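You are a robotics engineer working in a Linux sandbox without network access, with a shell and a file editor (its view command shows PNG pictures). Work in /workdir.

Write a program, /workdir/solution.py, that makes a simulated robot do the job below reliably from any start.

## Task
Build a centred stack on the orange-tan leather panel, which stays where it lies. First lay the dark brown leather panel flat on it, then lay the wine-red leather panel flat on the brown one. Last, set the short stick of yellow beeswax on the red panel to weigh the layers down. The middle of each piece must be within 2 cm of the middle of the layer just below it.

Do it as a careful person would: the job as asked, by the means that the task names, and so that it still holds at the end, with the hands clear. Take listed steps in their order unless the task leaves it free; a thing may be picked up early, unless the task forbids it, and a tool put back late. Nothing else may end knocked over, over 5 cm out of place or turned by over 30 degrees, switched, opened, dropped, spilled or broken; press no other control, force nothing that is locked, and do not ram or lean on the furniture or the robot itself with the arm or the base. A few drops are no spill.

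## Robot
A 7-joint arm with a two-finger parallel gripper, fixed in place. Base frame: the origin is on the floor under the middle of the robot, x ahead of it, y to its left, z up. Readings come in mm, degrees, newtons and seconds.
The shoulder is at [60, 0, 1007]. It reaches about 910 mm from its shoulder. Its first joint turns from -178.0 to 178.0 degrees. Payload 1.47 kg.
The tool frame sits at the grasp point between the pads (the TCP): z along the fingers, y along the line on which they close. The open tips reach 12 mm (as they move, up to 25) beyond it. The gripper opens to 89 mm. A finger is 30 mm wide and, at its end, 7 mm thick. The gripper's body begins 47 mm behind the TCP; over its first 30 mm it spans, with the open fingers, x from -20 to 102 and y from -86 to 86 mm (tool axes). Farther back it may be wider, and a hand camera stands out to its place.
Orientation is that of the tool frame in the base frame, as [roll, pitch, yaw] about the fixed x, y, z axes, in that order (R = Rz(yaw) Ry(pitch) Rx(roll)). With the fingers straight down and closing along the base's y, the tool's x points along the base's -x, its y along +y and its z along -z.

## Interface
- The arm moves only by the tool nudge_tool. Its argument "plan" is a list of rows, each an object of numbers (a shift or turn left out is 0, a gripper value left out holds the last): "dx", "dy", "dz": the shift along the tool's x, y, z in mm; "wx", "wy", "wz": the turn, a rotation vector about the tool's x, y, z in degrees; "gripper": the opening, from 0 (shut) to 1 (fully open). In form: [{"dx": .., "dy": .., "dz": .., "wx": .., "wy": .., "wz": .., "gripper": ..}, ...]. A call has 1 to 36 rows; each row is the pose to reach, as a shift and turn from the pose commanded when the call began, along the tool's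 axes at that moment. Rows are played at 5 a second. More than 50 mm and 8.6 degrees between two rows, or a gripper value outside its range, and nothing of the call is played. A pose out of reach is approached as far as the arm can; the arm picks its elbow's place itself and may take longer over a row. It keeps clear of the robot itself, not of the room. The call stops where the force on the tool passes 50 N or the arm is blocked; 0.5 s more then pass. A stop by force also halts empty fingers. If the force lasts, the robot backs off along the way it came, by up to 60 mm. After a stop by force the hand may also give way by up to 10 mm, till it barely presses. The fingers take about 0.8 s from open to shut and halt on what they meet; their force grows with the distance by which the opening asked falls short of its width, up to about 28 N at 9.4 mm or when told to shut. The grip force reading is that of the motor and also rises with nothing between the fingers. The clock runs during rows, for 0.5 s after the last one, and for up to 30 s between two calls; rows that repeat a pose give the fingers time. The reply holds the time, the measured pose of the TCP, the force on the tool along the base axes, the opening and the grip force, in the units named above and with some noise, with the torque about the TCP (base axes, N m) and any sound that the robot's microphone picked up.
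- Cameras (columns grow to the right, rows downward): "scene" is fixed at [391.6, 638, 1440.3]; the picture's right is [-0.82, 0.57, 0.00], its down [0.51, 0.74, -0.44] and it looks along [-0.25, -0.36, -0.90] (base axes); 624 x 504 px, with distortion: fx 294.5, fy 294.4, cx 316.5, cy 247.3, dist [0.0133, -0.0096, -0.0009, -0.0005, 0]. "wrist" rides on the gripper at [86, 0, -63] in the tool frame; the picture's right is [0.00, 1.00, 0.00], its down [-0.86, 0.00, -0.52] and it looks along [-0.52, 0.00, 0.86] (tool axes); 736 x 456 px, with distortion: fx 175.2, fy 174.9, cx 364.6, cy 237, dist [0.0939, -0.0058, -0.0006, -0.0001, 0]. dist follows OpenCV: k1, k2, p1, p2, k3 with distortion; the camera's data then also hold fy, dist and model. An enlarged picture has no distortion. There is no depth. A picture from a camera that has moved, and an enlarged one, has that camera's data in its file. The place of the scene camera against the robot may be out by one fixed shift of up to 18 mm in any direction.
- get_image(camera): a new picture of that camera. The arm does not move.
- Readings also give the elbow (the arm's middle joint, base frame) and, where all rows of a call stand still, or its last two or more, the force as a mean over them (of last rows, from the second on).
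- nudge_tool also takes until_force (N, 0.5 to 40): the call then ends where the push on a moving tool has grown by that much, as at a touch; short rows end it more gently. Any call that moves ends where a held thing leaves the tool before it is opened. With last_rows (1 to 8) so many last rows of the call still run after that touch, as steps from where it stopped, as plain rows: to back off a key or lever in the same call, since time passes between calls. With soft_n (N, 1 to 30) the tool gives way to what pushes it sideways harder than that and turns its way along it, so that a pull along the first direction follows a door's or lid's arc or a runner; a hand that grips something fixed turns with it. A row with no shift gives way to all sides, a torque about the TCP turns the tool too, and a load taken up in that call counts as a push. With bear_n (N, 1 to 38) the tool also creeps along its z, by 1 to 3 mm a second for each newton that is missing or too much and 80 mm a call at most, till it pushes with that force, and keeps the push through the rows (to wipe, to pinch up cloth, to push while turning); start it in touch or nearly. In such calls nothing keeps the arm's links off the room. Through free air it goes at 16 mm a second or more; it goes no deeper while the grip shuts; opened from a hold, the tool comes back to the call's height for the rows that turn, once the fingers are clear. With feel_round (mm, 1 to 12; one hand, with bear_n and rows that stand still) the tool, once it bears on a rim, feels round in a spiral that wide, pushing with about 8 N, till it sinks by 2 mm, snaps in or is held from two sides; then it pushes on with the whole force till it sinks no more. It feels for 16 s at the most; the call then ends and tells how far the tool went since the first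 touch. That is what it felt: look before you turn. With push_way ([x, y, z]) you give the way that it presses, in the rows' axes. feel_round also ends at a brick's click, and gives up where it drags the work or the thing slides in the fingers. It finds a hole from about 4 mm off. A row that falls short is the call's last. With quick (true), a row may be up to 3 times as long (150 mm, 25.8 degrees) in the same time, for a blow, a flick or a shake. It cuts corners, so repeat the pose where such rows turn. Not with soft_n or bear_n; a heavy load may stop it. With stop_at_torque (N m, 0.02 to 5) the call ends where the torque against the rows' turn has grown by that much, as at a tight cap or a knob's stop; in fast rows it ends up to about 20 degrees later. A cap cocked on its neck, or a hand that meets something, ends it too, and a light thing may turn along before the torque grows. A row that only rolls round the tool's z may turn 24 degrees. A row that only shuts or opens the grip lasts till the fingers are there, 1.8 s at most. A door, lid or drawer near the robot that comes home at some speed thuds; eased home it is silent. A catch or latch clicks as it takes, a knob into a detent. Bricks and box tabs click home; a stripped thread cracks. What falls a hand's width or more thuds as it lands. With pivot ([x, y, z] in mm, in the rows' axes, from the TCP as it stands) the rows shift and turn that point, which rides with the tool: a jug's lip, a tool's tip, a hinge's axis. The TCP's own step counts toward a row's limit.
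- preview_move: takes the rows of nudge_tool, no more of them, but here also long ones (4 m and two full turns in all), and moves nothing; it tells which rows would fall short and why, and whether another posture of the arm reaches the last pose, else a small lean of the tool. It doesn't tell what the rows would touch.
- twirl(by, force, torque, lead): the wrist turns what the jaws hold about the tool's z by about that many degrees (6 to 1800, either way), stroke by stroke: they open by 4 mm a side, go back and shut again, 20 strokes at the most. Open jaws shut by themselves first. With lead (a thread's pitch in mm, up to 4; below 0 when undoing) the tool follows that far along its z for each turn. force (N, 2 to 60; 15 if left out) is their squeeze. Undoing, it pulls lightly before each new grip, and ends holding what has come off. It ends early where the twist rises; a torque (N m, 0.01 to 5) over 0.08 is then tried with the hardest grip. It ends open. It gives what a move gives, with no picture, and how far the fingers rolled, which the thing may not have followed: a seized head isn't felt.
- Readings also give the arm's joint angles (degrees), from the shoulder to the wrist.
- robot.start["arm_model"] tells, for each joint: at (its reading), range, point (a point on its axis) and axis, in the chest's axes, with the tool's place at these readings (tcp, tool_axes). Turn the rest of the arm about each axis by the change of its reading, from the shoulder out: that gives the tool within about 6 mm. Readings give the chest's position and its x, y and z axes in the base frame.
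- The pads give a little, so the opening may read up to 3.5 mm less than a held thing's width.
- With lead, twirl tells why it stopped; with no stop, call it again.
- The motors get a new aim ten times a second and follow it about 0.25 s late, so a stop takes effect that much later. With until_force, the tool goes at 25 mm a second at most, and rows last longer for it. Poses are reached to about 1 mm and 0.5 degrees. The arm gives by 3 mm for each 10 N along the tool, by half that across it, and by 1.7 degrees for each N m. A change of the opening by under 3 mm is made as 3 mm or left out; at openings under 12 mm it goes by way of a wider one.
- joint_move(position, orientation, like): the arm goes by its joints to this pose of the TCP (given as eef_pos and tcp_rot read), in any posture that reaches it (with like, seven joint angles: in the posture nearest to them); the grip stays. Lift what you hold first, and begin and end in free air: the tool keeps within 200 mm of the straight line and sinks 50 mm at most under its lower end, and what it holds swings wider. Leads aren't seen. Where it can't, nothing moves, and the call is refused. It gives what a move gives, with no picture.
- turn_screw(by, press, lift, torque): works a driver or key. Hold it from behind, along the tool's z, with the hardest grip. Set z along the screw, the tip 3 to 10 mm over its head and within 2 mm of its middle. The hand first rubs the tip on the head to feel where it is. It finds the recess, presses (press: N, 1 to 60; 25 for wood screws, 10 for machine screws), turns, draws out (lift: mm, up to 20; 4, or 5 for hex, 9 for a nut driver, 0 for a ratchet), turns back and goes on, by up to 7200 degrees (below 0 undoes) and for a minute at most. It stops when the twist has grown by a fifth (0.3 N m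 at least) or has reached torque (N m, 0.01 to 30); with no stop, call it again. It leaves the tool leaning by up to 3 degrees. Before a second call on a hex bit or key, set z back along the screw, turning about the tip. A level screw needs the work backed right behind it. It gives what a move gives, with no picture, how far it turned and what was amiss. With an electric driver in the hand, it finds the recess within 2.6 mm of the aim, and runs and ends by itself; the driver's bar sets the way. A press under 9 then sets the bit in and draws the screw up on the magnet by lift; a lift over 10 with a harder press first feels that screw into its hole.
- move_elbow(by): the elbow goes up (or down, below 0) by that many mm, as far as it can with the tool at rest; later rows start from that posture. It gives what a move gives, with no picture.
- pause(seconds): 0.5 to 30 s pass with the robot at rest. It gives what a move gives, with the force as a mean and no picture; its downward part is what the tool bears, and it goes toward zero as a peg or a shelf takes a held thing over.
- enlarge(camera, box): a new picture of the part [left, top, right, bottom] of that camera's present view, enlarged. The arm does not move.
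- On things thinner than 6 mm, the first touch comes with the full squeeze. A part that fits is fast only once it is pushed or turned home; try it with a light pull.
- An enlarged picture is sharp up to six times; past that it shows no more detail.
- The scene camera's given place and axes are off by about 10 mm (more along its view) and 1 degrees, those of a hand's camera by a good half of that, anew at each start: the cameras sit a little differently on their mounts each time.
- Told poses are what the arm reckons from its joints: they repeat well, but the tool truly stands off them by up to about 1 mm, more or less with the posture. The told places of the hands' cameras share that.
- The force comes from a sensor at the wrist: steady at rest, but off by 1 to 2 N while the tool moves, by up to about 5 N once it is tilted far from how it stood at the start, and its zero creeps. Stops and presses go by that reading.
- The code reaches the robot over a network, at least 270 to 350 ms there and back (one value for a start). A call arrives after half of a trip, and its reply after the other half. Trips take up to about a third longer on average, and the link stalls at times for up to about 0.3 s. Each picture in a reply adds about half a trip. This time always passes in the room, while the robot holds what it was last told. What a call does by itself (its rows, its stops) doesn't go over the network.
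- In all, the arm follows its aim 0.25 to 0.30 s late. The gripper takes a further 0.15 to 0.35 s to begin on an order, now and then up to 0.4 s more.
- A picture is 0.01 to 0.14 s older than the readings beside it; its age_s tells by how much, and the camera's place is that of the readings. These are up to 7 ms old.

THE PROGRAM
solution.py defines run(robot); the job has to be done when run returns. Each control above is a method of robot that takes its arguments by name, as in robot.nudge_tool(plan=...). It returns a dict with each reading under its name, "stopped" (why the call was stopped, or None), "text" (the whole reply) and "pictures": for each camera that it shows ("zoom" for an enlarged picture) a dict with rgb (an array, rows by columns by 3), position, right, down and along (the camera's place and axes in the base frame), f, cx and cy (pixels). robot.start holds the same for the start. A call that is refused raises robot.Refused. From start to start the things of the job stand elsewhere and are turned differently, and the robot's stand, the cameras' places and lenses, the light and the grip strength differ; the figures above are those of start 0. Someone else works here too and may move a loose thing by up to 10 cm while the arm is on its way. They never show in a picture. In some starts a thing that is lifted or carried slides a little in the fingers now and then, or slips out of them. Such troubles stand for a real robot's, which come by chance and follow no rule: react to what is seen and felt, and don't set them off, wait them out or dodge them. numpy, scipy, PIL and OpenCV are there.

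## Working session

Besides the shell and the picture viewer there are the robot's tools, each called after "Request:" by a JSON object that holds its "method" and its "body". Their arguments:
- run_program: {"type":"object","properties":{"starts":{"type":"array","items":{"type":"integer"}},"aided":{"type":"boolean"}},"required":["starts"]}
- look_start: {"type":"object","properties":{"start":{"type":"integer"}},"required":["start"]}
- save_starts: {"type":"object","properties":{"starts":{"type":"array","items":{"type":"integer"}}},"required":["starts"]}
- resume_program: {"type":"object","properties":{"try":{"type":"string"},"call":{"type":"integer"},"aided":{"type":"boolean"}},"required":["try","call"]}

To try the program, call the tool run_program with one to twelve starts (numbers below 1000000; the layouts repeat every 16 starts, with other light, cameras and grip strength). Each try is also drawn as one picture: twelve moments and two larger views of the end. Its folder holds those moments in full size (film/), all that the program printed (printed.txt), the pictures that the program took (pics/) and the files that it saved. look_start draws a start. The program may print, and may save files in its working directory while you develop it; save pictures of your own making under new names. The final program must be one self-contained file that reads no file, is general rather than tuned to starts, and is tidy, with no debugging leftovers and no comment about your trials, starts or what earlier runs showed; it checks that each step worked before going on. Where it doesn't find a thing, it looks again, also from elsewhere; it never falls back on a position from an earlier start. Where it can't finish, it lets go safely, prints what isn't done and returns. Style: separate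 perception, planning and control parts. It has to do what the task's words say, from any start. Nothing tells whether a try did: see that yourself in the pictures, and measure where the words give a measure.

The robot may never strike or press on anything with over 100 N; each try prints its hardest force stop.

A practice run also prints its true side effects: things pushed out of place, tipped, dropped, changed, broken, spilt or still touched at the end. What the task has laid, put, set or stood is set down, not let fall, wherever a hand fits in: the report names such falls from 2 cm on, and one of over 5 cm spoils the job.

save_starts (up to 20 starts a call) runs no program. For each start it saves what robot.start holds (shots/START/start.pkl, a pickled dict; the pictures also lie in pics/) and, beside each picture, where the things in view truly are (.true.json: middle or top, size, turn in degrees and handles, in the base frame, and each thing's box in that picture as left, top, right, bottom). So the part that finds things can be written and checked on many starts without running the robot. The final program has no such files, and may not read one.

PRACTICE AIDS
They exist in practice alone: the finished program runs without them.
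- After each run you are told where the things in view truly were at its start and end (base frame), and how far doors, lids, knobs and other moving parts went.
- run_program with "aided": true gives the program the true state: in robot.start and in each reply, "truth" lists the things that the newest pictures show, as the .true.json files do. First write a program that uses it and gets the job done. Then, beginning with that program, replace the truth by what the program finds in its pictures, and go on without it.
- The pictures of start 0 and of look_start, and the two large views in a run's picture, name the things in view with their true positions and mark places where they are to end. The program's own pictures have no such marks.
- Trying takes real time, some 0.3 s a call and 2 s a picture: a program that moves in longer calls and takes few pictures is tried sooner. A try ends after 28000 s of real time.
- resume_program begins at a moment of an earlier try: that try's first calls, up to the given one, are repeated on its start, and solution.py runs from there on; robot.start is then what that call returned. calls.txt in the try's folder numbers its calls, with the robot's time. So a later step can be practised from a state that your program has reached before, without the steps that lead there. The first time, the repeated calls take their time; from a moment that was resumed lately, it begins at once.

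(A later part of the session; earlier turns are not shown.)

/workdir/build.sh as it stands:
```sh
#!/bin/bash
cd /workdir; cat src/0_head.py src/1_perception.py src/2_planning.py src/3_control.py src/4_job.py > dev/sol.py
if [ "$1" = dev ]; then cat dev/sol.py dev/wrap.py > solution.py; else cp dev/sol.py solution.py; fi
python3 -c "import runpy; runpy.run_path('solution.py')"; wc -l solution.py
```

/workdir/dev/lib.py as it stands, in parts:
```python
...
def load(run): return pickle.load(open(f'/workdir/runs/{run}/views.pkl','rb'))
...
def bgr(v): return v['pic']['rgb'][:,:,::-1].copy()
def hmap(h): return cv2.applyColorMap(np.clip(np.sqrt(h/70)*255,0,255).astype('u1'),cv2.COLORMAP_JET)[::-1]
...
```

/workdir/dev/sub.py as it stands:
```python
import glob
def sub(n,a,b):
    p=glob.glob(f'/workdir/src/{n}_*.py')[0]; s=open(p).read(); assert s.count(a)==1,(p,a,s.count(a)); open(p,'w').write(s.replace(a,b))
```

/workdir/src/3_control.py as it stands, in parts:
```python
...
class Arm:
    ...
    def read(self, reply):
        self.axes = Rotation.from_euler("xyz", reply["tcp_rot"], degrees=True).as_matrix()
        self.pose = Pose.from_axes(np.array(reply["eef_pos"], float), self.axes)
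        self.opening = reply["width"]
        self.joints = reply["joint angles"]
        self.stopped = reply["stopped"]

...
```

Request:
{"method": "run_program", "body": {"starts": [2015,2007,2010,2004]}}

```text
start 2015: the program ran to its end; ended at 146 s after 73 calls; force stops 0; side effects: none; picture: runs/034_start2015/film.png
truly, at the start (base frame, mm): stiff leather panel middle [165.0, 664.0, 761.0], turned -139.0 degrees; stiff leather panel middle [206.0, 735.0, 761.0], turned -141.0 degrees; stiff leather panel middle [184.0, 379.0, 761.0], turned -130.0 degrees; beeswax block middle [3.0, 518.0, 770.0], turned 15.0 degrees
truly, at the end (base frame, mm): stiff leather panel middle [207.0, 734.0, 764.0], turned -142.0 degrees; stiff leather panel middle [205.0, 736.0, 761.0], turned -142.0 degrees; stiff leather panel middle [207.0, 733.0, 767.0], turned -142.0 degrees; beeswax block middle [206.0, 734.0, 779.0], turned 87.0 degrees; zip tape middle [295.0, 778.0, 762.0], turned to 0.0 degrees (shut 0.0, open 100.0); zip slider middle [298.0, 776.0, 762.0], slid to -0.0 (shut 0.0, open 312.0); zip pull middle [305.0, 768.0, 765.0], turned to -0.0 degrees (shut 0.0, open 165.0); zip tape middle [301.0, 817.0, 764.0], turned to 0.0 degrees (shut 0.0, open 100.0); zip tape middle [336.0, 733.0, 761.0], turned to 0.0 degrees (shut 0.0, open 100.0); zip pull middle [303.0, 848.0, 765.0], turned to -0.0 degrees (shut 0.0, open 165.0); zip slider middle [311.0, 839.0, 762.0], slid to -0.0 (shut 0.0, open 364.0); zip tape middle [349.0, 767.0, 763.0], turned to -0.0 degrees (shut 0.0, open 100.0); zip tape middle [322.0, 831.0, 763.0], turned to -0.0 degrees (shut 0.0, open 100.0); zip tape middle [361.0, 785.0, 762.0], turned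 to 0.0 degrees (shut 0.0, open 100.0); zip pull middle [305.0, 873.0, 765.0], turned to -0.0 degrees (shut 0.0, open 165.0); zip slider middle [315.0, 862.0, 762.0], slid to 0.0 (shut 0.0, open 403.0)
truly, parts that move: zip tape turns from 0 (shut) to 100 (open) degrees: -0 at the start, -0 to -0 on the way, -0 at the end; zip tape turns from 0 (shut) to 100 (open) degrees: 0 at the start, 0 to 0 on the way, 0 at the end; zip tape turns from 0 (shut) to 100 (open) degrees: 0 at the start, 0 to 0 on the way, 0 at the end; zip tape turns from 0 (shut) to 100 (open) degrees: -0.1 at the start, -0.1 to -0.1 on the way, -0.1 at the end; zip tape turns from 0 (shut) to 100 (open) degrees: -0 at the start, -0 to -0 on the way, -0 at the end; zip pull turns from 0 (shut) to 165 (open) degrees: -0 at the start, -0 to -0 on the way, -0 at the end; zip slider slides from 0 (shut) to 312 (open) mm: -0 at the start, -0 to -0 on the way, -0 at the end; zip pull turns from 0 (shut) to 165 (open) degrees: -0 at the start, -0 to -0 on the way, -0 at the end
The brown panel lies 1 mm off the middle of the orange panel.
The red panel lies 2 mm off the middle of the brown panel.
The beeswax lies 1 mm off the middle of the red panel.

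start 2007: the program ran to its end; ended at 145 s after 73 calls; force stops 0; side effects: none; picture: runs/034_start2007/film.png
truly, at the start (base frame, mm): stiff leather panel middle [252.0, 617.0, 761.0], turned -139.0 degrees; stiff leather panel middle [314.0, 680.0, 761.0], turned 39.0 degrees; stiff leather panel middle [293.0, 421.0, 761.0], turned -130.0 degrees; beeswax block middle [88.0, 604.0, 770.0], turned 22.0 degrees; ink pad middle [482.0, 176.0, 768.0], turned -135.0 degrees; job card middle [493.0, 330.0, 761.0], turned -131.0 degrees; empty bobbin middle [401.0, 377.0, 766.0], turned -55.0 degrees; nail brush middle [263.0, 352.0, 777.0], turned -45.0 degrees; rubber stamp middle [613.0, 278.0, 799.0], turned -55.0 degrees; empty bobbin middle [436.0, 412.0, 766.0], turned -95.0 degrees; empty bobbin middle [472.0, 448.0, 766.0], turned -135.0 degrees; felt dauber middle [171.0, 444.0, 787.0], turned -135.0 degrees; stiff leather panel middle [369.0, 529.0, 761.0], turned -137.0 degrees
truly, at the end (base frame, mm): stiff leather panel middle [314.0, 680.0, 764.0], turned -142.0 degrees; stiff leather panel middle [314.0, 680.0, 761.0], turned 39.0 degrees; stiff leather panel middle [316.0, 679.0, 767.0], turned 38.0 degrees; beeswax block middle [316.0, 679.0, 779.0], turned 88.0 degrees; zip tape middle [371.0, 768.0, 761.0], turned to 0.0 degrees (shut 0.0, open 100.0); zip tape middle [408.0, 721.0, 762.0], turned to -0.0 degrees (shut 0.0, open 100.0); zip pull middle [341.0, 803.0, 765.0], turned to -0.0 degrees (shut 0.0, open 165.0); zip slider middle [333.0, 811.0, 762.0], slid to -0.0 (shut 0.0, open 312.0); zip tape middle [330.0, 813.0, 762.0], turned to 0.0 degrees (shut 0.0, open 100.0); fine metal zip middle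 [428.0, 758.0, 764.0], turned -135.0 degrees; two-way coil zip middle [443.0, 674.0, 764.0], turned -135.0 degrees; zip tape middle [384.0, 803.0, 763.0], turned to -0.0 degrees (shut 0.0, open 100.0); zip pull middle [466.0, 709.0, 768.0], turned to -0.0 degrees (shut 0.0, open 165.0); zip tape middle [464.0, 708.0, 765.0], turned to -0.1 degrees (shut 0.0, open 100.0); zip tape middle [438.0, 774.0, 762.0], turned to -0.0 degrees (shut 0.0, open 100.0); zip slider middle [470.0, 704.0, 765.0], slid to 0.0 (shut 0.0, open 176.0)
truly, parts that move: zip tape turns from 0 (shut) to 100 (open) degrees: 0 at the start, 0 to 0 on the way, 0 at the end; zip tape turns from 0 (shut) to 100 (open) degrees: -0 at the start, -0 to -0 on the way, -0 at the end; zip pull turns from 0 (shut) to 165 (open) degrees: -0 at the start, -0 to -0 on the way, -0 at the end; zip slider slides from 0 (shut) to 312 (open) mm: -0 at the start, -0 to -0 on the way, -0 at the end; zip tape turns from 0 (shut) to 100 (open) degrees: 0 at the start, 0 to 0 on the way, 0 at the end; zip tape turns from 0 (shut) to 100 (open) degrees: -0 at the start, -0 to -0 on the way, -0 at the end; zip tape turns from 0 (shut) to 100 (open) degrees: -0.1 at the start, -0.1 to -0.1 on the way, -0.1 at the end; zip pull turns from 0 (shut) to 165 (open) degrees: -0 at the start, -0 to -0 on the way, -0 at the end
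The brown panel lies 1 mm off the middle of the orange panel.
The red panel lies 2 mm off the middle of the brown panel.
The beeswax lies 2 mm off the middle of the red panel.

start 2010: the program ran to its end; ended at 144 s after 72 calls; force stops 0; side effects: none; picture: runs/034_start2010/film.png
truly, at the start (base frame, mm): stiff leather panel middle [277.0, 608.0, 761.0], turned -139.0 degrees; stiff leather panel middle [171.0, 669.0, 761.0], turned -35.0 degrees; stiff leather panel middle [267.0, 471.0, 761.0], turned -130.0 degrees; beeswax block middle [66.0, 619.0, 770.0], turned 95.0 degrees; nail brush middle [296.0, 320.0, 777.0], turned -45.0 degrees; empty bobbin middle [433.0, 344.0, 766.0], turned -55.0 degrees; felt dauber middle [204.0, 412.0, 787.0], turned -135.0 degrees; stiff leather panel middle [402.0, 496.0, 761.0], turned -137.0 degrees; empty bobbin middle [469.0, 380.0, 766.0], turned -95.0 degrees; empty bobbin middle [504.0, 415.0, 766.0], turned -135.0 degrees; job card middle [527.0, 296.0, 761.0], turned -131.0 degrees; zip tape middle [520.0, 584.0, 762.0], turned to -0.0 degrees (shut 0.0, open 100.0); zip tape middle [562.0, 534.0, 763.0], turned to -0.0 degrees (shut 0.0, open 100.0); zip tape middle [482.0, 628.0, 762.0], turned to 0.0 degrees (shut 0.0, open 100.0); zip tape middle [572.0, 573.0, 762.0], turned to 0.0 degrees (shut 0.0, open 100.0); ink pad middle [515.0, 143.0, 768.0], turned -135.0 degrees
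truly, at the end (base frame, mm): stiff leather panel middle [170.0, 668.0, 764.0], turned 145.0 degrees; stiff leather panel middle [171.0, 669.0, 761.0], turned -35.0 degrees; stiff leather panel middle [168.0, 668.0, 767.0], turned 145.0 degrees; beeswax block middle [173.0, 669.0, 779.0], turned 86.0 degrees; zip pull middle [341.0, 803.0, 765.0], turned to -0.0 degrees (shut 0.0, open 165.0); zip tape middle [330.0, 813.0, 762.0], turned to 0.0 degrees (shut 0.0, open 100.0); zip slider middle [333.0, 811.0, 762.0], slid to -0.0 (shut 0.0, open 312.0); zip tape middle [408.0, 721.0, 762.0], turned to -0.0 degrees (shut 0.0, open 100.0); zip tape middle [337.0, 852.0, 764.0], turned to 0.0 degrees (shut 0.0, open 100.0); felt dauber middle [204.0, 412.0, 787.0], turned -135.0 degrees; zip slider middle [346.0, 875.0, 762.0], slid to -0.0 (shut 0.0, open 364.0); zip pull middle [339.0, 883.0, 765.0], turned to -0.0 degrees (shut 0.0, open 165.0); zip tape middle [357.0, 866.0, 763.0], turned to -0.0 degrees (shut 0.0, open 100.0); two-way coil zip middle [443.0, 674.0, 764.0], turned -135.0 degrees; zip tape middle [364.0, 883.0, 761.0], turned to -0.0 degrees (shut 0.0, open 100.0); stiff leather panel middle [402.0, 496.0, 761.0], turned -137.0 degrees
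truly, parts that move: zip tape turns from 0 (shut) to 100 (open) degrees: -0 at the start, -0 to -0 on the way, -0 at the end; zip tape turns from 0 (shut) to 100 (open) degrees: -0 at the start, -0 to -0 on the way, -0 at the end; zip tape turns from 0 (shut) to 100 (open) degrees: 0 at the start, 0 to 0 on the way, 0 at the end; zip tape turns from 0 (shut) to 100 (open) degrees: 0 at the start, 0 to 0 on the way, 0 at the end; zip tape turns from 0 (shut) to 100 (open) degrees: 0 at the start, 0 to 0 on the way, 0 at the end; zip pull turns from 0 (shut) to 165 (open) degrees: -0 at the start, -0 to -0 on the way, -0 at the end; zip tape turns from 0 (shut) to 100 (open) degrees: -0 at the start, -0 to -0 on the way, -0 at the end; zip slider slides from 0 (shut) to 312 (open) mm: -0 at the start, -0 to -0 on the way, -0 at the end
The brown panel lies 1 mm off the middle of the orange panel.
The red panel lies 1 mm off the middle of the brown panel.
The beeswax lies 3 mm off the middle of the red panel.

start 2004: the program ran to its end; ended at 151 s after 75 calls; force stops 0; side effects: none; picture: runs/034_start2004/film.png
truly, at the start (base frame, mm): stiff leather panel middle [207.0, 770.0, 761.0], turned -139.0 degrees; stiff leather panel middle [307.0, 669.0, 761.0], turned 75.0 degrees; stiff leather panel middle [255.0, 530.0, 761.0], turned -130.0 degrees; beeswax block middle [105.0, 587.0, 770.0], turned -177.0 degrees; felt dauber middle [204.0, 412.0, 787.0], turned -135.0 degrees; nail brush middle [296.0, 320.0, 777.0], turned -45.0 degrees
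truly, at the end (base frame, mm): stiff leather panel middle [308.0, 669.0, 764.0], turned 75.0 degrees; stiff leather panel middle [307.0, 669.0, 761.0], turned 75.0 degrees; stiff leather panel middle [308.0, 669.0, 767.0], turned -105.0 degrees; beeswax block middle [311.0, 669.0, 779.0], turned 165.0 degrees; zip tape middle [408.0, 721.0, 762.0], turned to -0.0 degrees (shut 0.0, open 100.0); zip tape middle [371.0, 768.0, 761.0], turned to 0.0 degrees (shut 0.0, open 100.0); two-way coil zip middle [443.0, 674.0, 764.0], turned -135.0 degrees; zip pull middle [341.0, 803.0, 765.0], turned to -0.0 degrees (shut 0.0, open 165.0); fine metal zip middle [428.0, 758.0, 764.0], turned -135.0 degrees; zip slider middle [333.0, 811.0, 762.0], slid to -0.0 (shut 0.0, open 312.0); zip tape middle [331.0, 813.0, 762.0], turned to 0.0 degrees (shut 0.0, open 100.0); zip pull middle [466.0, 709.0, 768.0], turned to -0.0 degrees (shut 0.0, open 165.0); zip tape middle [384.0, 803.0, 763.0], turned to -0.0 degrees (shut 0.0, open 100.0); zip tape middle [464.0, 708.0, 765.0], turned to -0.1 degrees (shut 0.0, open 100.0); zip slider middle [470.0, 703.0, 765.0], slid to 0.0 (shut 0.0, open 176.0); zip tape middle [438.0, 774.0, 762.0], turned to -0.0 degrees (shut 0.0, open 100.0)
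truly, parts that move: zip tape turns from 0 (shut) to 100 (open) degrees: 0 at the start, 0 to 0 on the way, 0 at the end; zip tape turns from 0 (shut) to 100 (open) degrees: 0 at the start, 0 to 0 on the way, 0 at the end; zip tape turns from 0 (shut) to 100 (open) degrees: -0 at the start, -0 to -0 on the way, -0 at the end; zip tape turns from 0 (shut) to 100 (open) degrees: -0 at the start, -0 to -0 on the way, -0 at the end; zip tape turns from 0 (shut) to 100 (open) degrees: 0 at the start, 0 to 0 on the way, 0 at the end; zip tape turns from 0 (shut) to 100 (open) degrees: 0 at the start, 0 to 0 on the way, 0 at the end; zip tape turns from 0 (shut) to 100 (open) degrees: -0 at the start, -0 to -0 on the way, -0 at the end; zip tape turns from 0 (shut) to 100 (open) degrees: -0 at the start, -0 to -0 on the way, -0 at the end
The brown panel lies 0 mm off the middle of the orange panel.
The red panel lies 1 mm off the middle of the brown panel.
The beeswax lies 2 mm off the middle of the red panel.
```

```bash
cd /workdir && for d in runs/034_*; do echo "== $d"; grep -h "ROUTE\|NOTE\|PREVIEW\|REFUSED\|> search\|> slide\|> let_go\|> sight\|< pick False" $d/log.txt | sed 's/^ *//' | cut -c1-260; done
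```

```text
== runs/034_start2004
ROUTE bro 143:34 137:34 131:34 125:34 120:34 114:34 109:34 104:34 100:34 96:34 92:34 89:34 81:34 72:34 63:34 54:34 45:34 36:34 27:34 18:34 9:34 0:30
ROUTE red 148:34 123:34 99:34 74:32 49:32 25:32 0:32
ROUTE bee 222:43 204:43 188:43 173:35 162:35 154:35 149:35 124:35 99:35 75:44 50:44 25:44 0:44
== runs/034_start2007
ROUTE bro 89:34 67:34 45:34 22:34 0:30
ROUTE red 259:30 237:30 215:30 194:34 174:34 154:34 137:34 139:34 141:34 143:34 144:34 145:30 145:30 145:30 144:30 142:30 140:30 137:30 133:30 129:30 124:30 119:32 112:34 105:34 98:34 90:34 82:34 73:34 63:34 53:34 43:32 33:32 22:32 11:32 0:32
ROUTE bee 241:43 217:43 194:43 170:43 146:43 122:43 98:44 73:44 49:44 25:44 0:44
== runs/034_start2010
ROUTE bro 123:30 111:30 100:30 89:30 78:30 67:30 56:30 45:30 33:30 22:30 11:30 0:30
ROUTE red 220:30 203:30 187:30 171:30 156:30 142:30 129:30 117:32 97:32 77:32 58:32 39:32 19:32 0:32
ROUTE bee 117:44 94:44 70:44 47:44 23:44 0:44
== runs/034_start2015
ROUTE bro 82:30 61:30 40:34 20:34 0:34
ROUTE red 356:37 339:55 322:64 307:73 292:75 279:80 268:80 258:80 250:80 245:80 241:62 217:46 193:46 169:34 145:34 121:34 97:34 72:34 48:34 24:34 0:34
ROUTE bee 299:43 275:43 250:43 226:43 201:43 176:35 152:35 127:35 101:44 76:44 51:44 25:44 0:44
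```

```bash
cd /workdir && python3 - <<'EOF'
import sys; sys.path.insert(0,'dev')
exec(open('dev/lib.py').read())
views,h=load('034_start2015')
m=hmap(h); m=cv2.resize(m,(456,456))
cv2.imwrite('pics/a.png',np.hstack([bgr(views[11]),m]))
EOF
grep "survey\|approach red" runs/034_start2015/log.txt | cut -c1-250
```

```text
> survey
< survey None t=42.1 tips=[244.1, 592.1, 884.0] w=20.3 ora(206.4,733.8,759.5,128) bro(165.5,663.5,759.5,131) red(183.5,379.0,759.5,140) bee(1.3,518.1,759.5,17) False 
> approach red bro
```

View /workdir/pics/a.png

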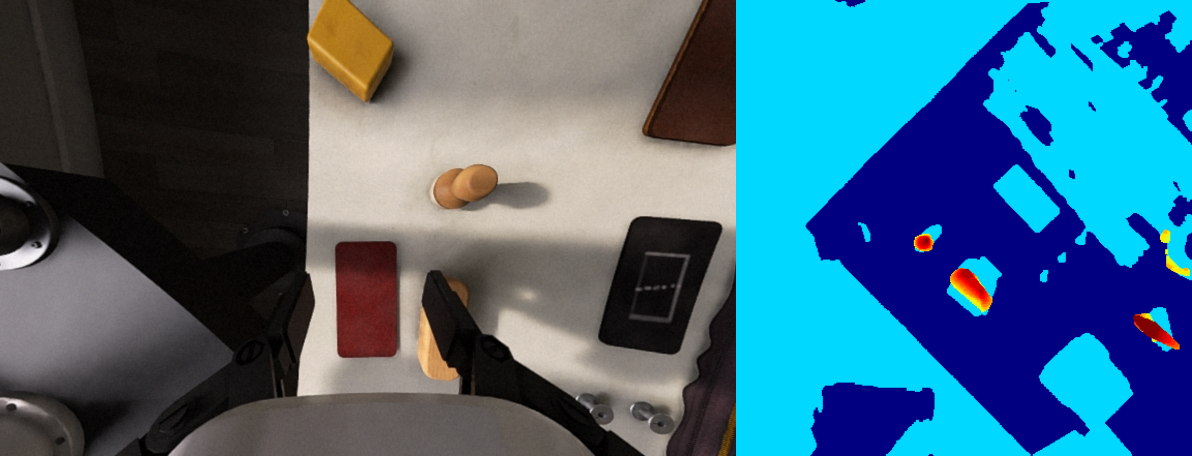

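```bash
cd /workdir && python3 - <<'EOF'
import sys
sys.path.insert(0,'dev')
from sub import sub
sub(2,'''    for detour, step in itertools.product((0, 50, -50, 100, -100, 160, -160), (len(turning) // 2, 0, -1)):
        via = replace(turning[step], position=start.position + shift / 2 + detour * sideways)
''','''    for share, detour, step in itertools.product((0.3, 0.5), range(-200, 201, 50), (len(turning) // 2, 0, -1)):
        via = replace(turning[step], position=start.position + share * shift + detour * sideways)
''')
EOF
./build.sh dev
```

```text
1513 solution.py
```

Request:
{"method": "run_program", "body": {"starts": [2015,2001,2002]}}

```text
start 2015: the program ran to its end; ended at 153 s after 73 calls; force stops 0; side effects: none; picture: runs/035_start2015/film.png
truly, at the start (base frame, mm): stiff leather panel middle [165.0, 664.0, 761.0], turned -139.0 degrees; stiff leather panel middle [206.0, 735.0, 761.0], turned -141.0 degrees; stiff leather panel middle [184.0, 379.0, 761.0], turned -130.0 degrees; beeswax block middle [3.0, 518.0, 770.0], turned 15.0 degrees
truly, at the end (base frame, mm): stiff leather panel middle [207.0, 735.0, 764.0], turned -141.0 degrees; stiff leather panel middle [205.0, 736.0, 761.0], turned -142.0 degrees; stiff leather panel middle [208.0, 733.0, 767.0], turned -143.0 degrees; beeswax block middle [207.0, 735.0, 779.0], turned 87.0 degrees; zip tape middle [295.0, 778.0, 762.0], turned to 0.0 degrees (shut 0.0, open 100.0); zip slider middle [298.0, 776.0, 762.0], slid to -0.0 (shut 0.0, open 312.0); zip pull middle [305.0, 768.0, 765.0], turned to -0.0 degrees (shut 0.0, open 165.0); zip tape middle [301.0, 817.0, 764.0], turned to 0.0 degrees (shut 0.0, open 100.0); zip tape middle [336.0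, 733.0, 761.0], turned to 0.0 degrees (shut 0.0, open 100.0); zip pull middle [303.0, 848.0, 765.0], turned to -0.0 degrees (shut 0.0, open 165.0); zip tape middle [349.0, 767.0, 763.0], turned to -0.0 degrees (shut 0.0, open 100.0); zip slider middle [311.0, 839.0, 762.0], slid to -0.0 (shut 0.0, open 364.0); zip tape middle [322.0, 831.0, 763.0], turned to -0.0 degrees (shut 0.0, open 100.0); zip tape middle [361.0, 785.0, 762.0], turned to 0.0 degrees (shut 0.0, open 100.0); zip pull middle [305.0, 873.0, 765.0], turned to -0.0 degrees (shut 0.0, open 165.0); zip slider middle [315.0, 862.0, 762.0], slid to 0.0 (shut 0.0, open 403.0)
truly, parts that move: zip tape turns from 0 (shut) to 100 (open) degrees: -0 at the start, -0 to -0 on the way, -0 at the end; zip tape turns from 0 (shut) to 100 (open) degrees: 0 at the start, 0 to 0 on the way, 0 at the end; zip tape turns from 0 (shut) to 100 (open) degrees: 0 at the start, 0 to 0 on the way, 0 at the end; zip tape turns from 0 (shut) to 100 (open) degrees: -0.1 at the start, -0.1 to -0.1 on the way, -0.1 at the end; zip tape turns from 0 (shut) to 100 (open) degrees: -0 at the start, -0 to -0 on the way, -0 at the end; zip pull turns from 0 (shut) to 165 (open) degrees: -0 at the start, -0 to -0 on the way, -0 at the end; zip slider slides from 0 (shut) to 312 (open) mm: -0 at the start, -0 to -0 on the way, -0 at the end; zip pull turns from 0 (shut) to 165 (open) degrees: -0 at the start, -0 to -0 on the way, -0 at the end
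The brown panel lies 1 mm off the middle of the orange panel.
The red panel lies 2 mm off the middle of the brown panel.
The beeswax lies 1 mm off the middle of the red panel.

start 2001: the program ran to its end; ended at 166 s after 83 calls; force stops 0; side effects: none; picture: runs/035_start2001/film.png
truly, at the start (base frame, mm): stiff leather panel middle [144.0, 556.0, 761.0], turned -139.0 degrees; stiff leather panel middle [245.0, 693.0, 761.0], turned -132.0 degrees; stiff leather panel middle [377.0, 559.0, 761.0], turned -130.0 degrees; beeswax block middle [30.0, 528.0, 770.0], turned -124.0 degrees; felt dauber middle [186.0, 359.0, 787.0], turned -135.0 degrees; stiff leather panel middle [384.0, 443.0, 761.0], turned -137.0 degrees; nail brush middle [278.0, 267.0, 777.0], turned -45.0 degrees; zip tape middle [373.0, 686.0, 762.0], turned to -0.0 degrees (shut 0.0, open 100.0); zip tape middle [336.0, 733.0, 761.0], turned to 0.0 degrees (shut 0.0, open 100.0); two-way coil zip middle [408.0, 638.0, 764.0], turned -135.0 degrees; zip tape middle [295.0, 778.0, 762.0], turned to 0.0 degrees (shut 0.0, open 100.0); zip tape middle [447.0, 593.0, 762.0], turned to 0.0 degrees (shut 0.0, open 100.0); fine metal zip middle [393.0, 722.0, 764.0], turned -135.0 degrees; zip tape middle [349.0, 767.0, 763.0], turned to -0.0 degrees (shut 0.0, open 100.0); zip tape middle [429.0, 672.0, 765.0], turned to -0.1 degrees (shut 0.0, open 100.0); zip tape middle [452.0, 631.0, 761.0], turned to 0.0 degrees (shut 0.0, open 100.0)
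truly, at the end (base frame, mm): stiff leather panel middle [246.0, 693.0, 764.0], turned -132.0 degrees; stiff leather panel middle [245.0, 693.0, 761.0], turned -132.0 degrees; stiff leather panel middle [244.0, 694.0, 767.0], turned -132.0 degrees; beeswax block middle [245.0, 694.0, 779.0], turned -62.0 degrees; zip pull middle [306.0, 768.0, 765.0], turned to -0.0 degrees (shut 0.0, open 165.0); zip slider middle [298.0, 776.0, 762.0], slid to -0.0 (shut 0.0, open 312.0); zip tape middle [295.0, 778.0, 762.0], turned to 0.0 degrees (shut 0.0, open 100.0); zip tape middle [336.0, 733.0, 761.0], turned to 0.0 degrees (shut 0.0, open 100.0); zip tape middle [349.0, 767.0, 763.0], turned to -0.0 degrees (shut 0.0, open 100.0); zip tape middle [302.0, 817.0, 764.0], turned to 0.0 degrees (shut 0.0, open 100.0); zip tape middle [373.0, 686.0, 762.0], turned to -0.0 degrees (shut 0.0, open 100.0); zip tape middle [362.0, 785.0, 762.0], turned to 0.0 degrees (shut 0.0, open 100.0); zip tape middle [322.0, 831.0, 763.0], turned to -0.0 degrees (shut 0.0, open 100.0); fine metal zip middle [393.0, 722.0, 764.0], turned -135.0 degrees; zip slider middle [311.0, 839.0, 762.0], slid to -0.0 (shut 0.0, open 364.0); zip pull middle [304.0, 848.0, 765.0], turned to -0.0 degrees (shut 0.0, open 165.0)
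truly, parts that move: zip tape turns from 0 (shut) to 100 (open) degrees: -0 at the start, -0 to -0 on the way, -0 at the end; zip tape turns from 0 (shut) to 100 (open) degrees: 0 at the start, 0 to 0 on the way, 0 at the end; zip tape turns from 0 (shut) to 100 (open) degrees: 0 at the start, 0 to 0 on the way, 0 at the end; zip tape turns from 0 (shut) to 100 (open) degrees: 0 at the start, 0 to 0 on the way, 0 at the end; zip tape turns from 0 (shut) to 100 (open) degrees: -0 at the start, -0 to -0 on the way, -0 at the end; zip tape turns from 0 (shut) to 100 (open) degrees: -0.1 at the start, -0.1 to -0.1 on the way, -0.1 at the end; zip tape turns from 0 (shut) to 100 (open) degrees: 0 at the start, 0 to 0 on the way, 0 at the end; zip tape turns from 0 (shut) to 100 (open) degrees: 0 at the start, 0 to 0 on the way, 0 at the end
The brown panel lies 1 mm off the middle of the orange panel.
The red panel lies 1 mm off the middle of the brown panel.
The beeswax lies 3 mm off the middle of the red panel.

start 2002: the program ran to its end; ended at 148 s after 72 calls; force stops 0; side effects: none; picture: runs/035_start2002/film.png
truly, at the start (base frame, mm): stiff leather panel middle [186.0, 500.0, 761.0], turned -139.0 degrees; stiff leather panel middle [158.0, 747.0, 761.0], turned 117.0 degrees; stiff leather panel middle [432.0, 510.0, 761.0], turned -130.0 degrees; beeswax block middle [39.0, 556.0, 770.0], turned -118.0 degrees; nail brush middle [216.0, 329.0, 777.0], turned -45.0 degrees; empty bobbin middle [353.0, 354.0, 766.0], turned -55.0 degrees; empty bobbin middle [389.0, 389.0, 766.0], turned -95.0 degrees; empty bobbin middle [424.0, 424.0, 766.0], turned -135.0 degrees; job card middle [447.0, 306.0, 761.0], turned -131.0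 degrees; felt dauber middle [124.0, 421.0, 787.0], turned -135.0 degrees; stiff leather panel middle [322.0, 506.0, 761.0], turned -137.0 degrees; ink pad middle [435.0, 152.0, 768.0], turned -135.0 degrees; rubber stamp middle [566.0, 255.0, 799.0], turned -55.0 degrees; zip tape middle [491.0, 534.0, 763.0], turned to -0.0 degrees (shut 0.0, open 100.0); zip tape middle [449.0, 584.0, 762.0], turned to -0.0 degrees (shut 0.0, open 100.0); zip tape middle [411.0, 628.0, 762.0], turned to 0.0 degrees (shut 0.0, open 100.0)
truly, at the end (base frame, mm): stiff leather panel middle [158.0, 747.0, 764.0], turned 116.0 degrees; stiff leather panel middle [157.0, 747.0, 767.0], turned -64.0 degrees; beeswax block middle [157.0, 747.0, 779.0], turned -124.0 degrees; zip tape middle [260.0, 813.0, 762.0], turned to 0.0 degrees (shut 0.0, open 100.0); zip pull middle [270.0, 803.0, 765.0], turned to -0.0 degrees (shut 0.0, open 165.0); zip slider middle [262.0, 811.0, 762.0], slid to -0.0 (shut 0.0, open 312.0); zip tape middle [300.0, 768.0, 761.0], turned to 0.0 degrees (shut 0.0, open 100.0); zip tape middle [266.0, 852.0, 764.0], turned to 0.0 degrees (shut 0.0, open 100.0); zip tape middle [313.0, 803.0, 763.0], turned to -0.0 degrees (shut 0.0, open 100.0); zip pull middle [268.0, 883.0, 765.0], turned to -0.0 degrees (shut 0.0, open 165.0); zip slider middle [275.0, 875.0, 762.0], slid to -0.0 (shut 0.0, open 364.0); zip tape middle [286.0, 866.0, 763.0], turned to -0.0 degrees (shut 0.0, open 100.0); zip tape middle [326.0, 820.0, 762.0], turned to 0.0 degrees (shut 0.0, open 100.0); zip tape middle [337.0, 721.0, 762.0], turned to -0.0 degrees (shut 0.0, open 100.0); zip tape middle [293.0, 883.0, 761.0], turned to -0.0 degrees (shut 0.0, open 100.0); zip slider middle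 [279.0, 898.0, 762.0], slid to 0.0 (shut 0.0, open 403.0)
truly, parts that move: zip tape turns from 0 (shut) to 100 (open) degrees: -0 at the start, -0 to -0 on the way, -0 at the end; zip tape turns from 0 (shut) to 100 (open) degrees: -0 at the start, -0 to -0 on the way, -0 at the end; zip tape turns from 0 (shut) to 100 (open) degrees: 0 at the start, 0 to 0 on the way, 0 at the end; zip tape turns from 0 (shut) to 100 (open) degrees: -0 at the start, -0 to -0 on the way, -0 at the end; zip tape turns from 0 (shut) to 100 (open) degrees: 0 at the start, 0 to 0 on the way, 0 at the end; zip pull turns from 0 (shut) to 165 (open) degrees: -0 at the start, -0 to -0 on the way, -0 at the end; zip tape turns from 0 (shut) to 100 (open) degrees: -0.1 at the start, -0.1 to -0.1 on the way, -0.1 at the end; zip pull turns from 0 (shut) to 165 (open) degrees: -0 at the start, -0 to -0 on the way, -0 at the end
The brown panel lies 1 mm off the middle of the orange panel.
The red panel lies 1 mm off the middle of the brown panel.
The beeswax lies 3 mm off the middle of the red panel.
```

```bash
cd /workdir && for d in runs/035_*; do echo "== $d"; grep -h "ROUTE\|NOTE\|PREVIEW\|REFUSED\|> search\|> slide\|> let_go\|> sight\|< pick False" $d/log.txt | sed 's/^ *//' | cut -c1-220; done; ./build.sh && awk 'length>120{print FILENAME": "FNR}' solution.py; sed -n '/^def ways_between/,/^def sighting_stops/p' solution.py; cp solution.py dev/final_v3.py; md5sum solution.py
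```

```text
== runs/035_start2001
ROUTE bro 169:30 145:30 121:30 97:30 73:30 48:30 24:30 0:30
ROUTE red 188:34 165:34 141:34 118:34 94:32 71:32 47:32 24:32 0:32
> search bee
< pick False t=133.6 tips=[31.2, 527.9, 902.1] w=62.1 
ROUTE bee 265:35 241:35 217:35 194:35 170:35 146:35 122:35 97:44 73:44 49:44 24:44 0:44
== runs/035_start2002
ROUTE bro 249:30 234:30 219:30 203:30 188:30 172:30 155:30 139:30 122:30 105:30 88:30 71:30 53:30 36:30 18:30 0:30
ROUTE red 362:34 338:34 314:34 290:34 266:34 242:34 218:34 194:34 170:34 145:34 121:34 97:34 73:32 49:32 24:32 0:32
ROUTE bee 225:43 203:43 181:43 160:43 141:43 123:35 99:44 74:44 49:44 25:44 0:44
== runs/035_start2015
ROUTE bro 81:30 61:30 40:34 20:34 0:34
ROUTE red 355:34 340:34 325:51 312:51 300:51 290:48 281:46 274:46 270:46 267:46 267:46 269:46 245:46 220:46 196:46 171:34 147:34 122:34 98:34 73:34 49:34 24:34 0:34
ROUTE bee 298:43 274:43 250:43 225:43 201:43 176:35 151:35 126:35 101:44 76:44 51:44 25:44 0:44
1456 solution.py
def ways_between(reach, start, end):
    """Level ways from start to end: straight or by a detour, turning the hand evenly, late or early."""
    yield [start] + reach.line(start, end, 25.0)
    shift = end.position - start.position
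    sideways = heading(np.degrees(np.arctan2(shift[1], shift[0])) + 90)
    turning = [start] + reach.line(start, end, 10.0)
    for share, detour, step in itertools.product((0.3, 0.5), range(-200, 201, 50), (len(turning) // 2, 0, -1)):
        via = replace(turning[step], position=start.position + share * shift + detour * sideways)
        if abs(reach.twist(via)) < 135 and reach.stretch(via) > 220:
            yield [start] + reach.line(start, via, 25.0) + reach.line(via, end, 25.0)


def carry_route(scene, reach, grip, kind, start, end, lowest):
    """Poses that lift the piece at start and carry it to above end, nowhere higher than needed."""
    def level(pose):
        return pose.shifted(UP * (scene.table + grip.rise - pose.tips(grip.span)[2]))

    def clearing_height(pose, margin):
        sag = 12.0 if kind.flat else 21.0   # how far the piece may come to hang lower as it slides in the fingers
        points = np.vstack([hand_at(pose, grip.span), grip.piece_at(pose, kind).grid(12.0, up=-sag)])
        return max(lowest, np.max(scene.height(points, margin, (kind,)) - points[:, 2]) + 14)

    best = (np.inf, None)
    for way in ways_between(reach, level(start), level(end)):
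        poses = [reach.brought_in(pose) for pose in way]
        margins = [0] + [14] * (len(poses) - 2) + [0]   # at both ends the hand goes straight up or down
        heights = ramped(list(map(clearing_height, poses, margins)), 18.0)
        middles = np.array([grip.piece_at(pose, kind).base for pose in poses])
        under = scene.height(middles, 40, (kind,)) - scene.table
        toll = 1 + np.minimum(under, 30) / 4 + np.maximum(heights - 50, 0) / 4
        toll += 30 * ~scene.clutter.well_on_table(middles)
        cost = (heights.max() + heights[-1]) / 2 + toll.sum()
        if cost < best[0]:
            best = (cost, [reach.brought_in(pose.shifted(UP * height)) for pose, height in zip(poses, heights)])
    return best[1]


def ramped(heights, slope):
    """The heights, each held for a step before and after, and joined by ramps of that slope per step."""
    steps = np.arange(len(heights))
    return np.max(np.array(heights) - slope * np.maximum(np.abs(steps[:, None] - steps) - 1, 0), axis=1)


def sighting_stops(scene, reach, grip, kind, setting):
8c54523214ecfa7ac9d918820985454b  solution.py
```

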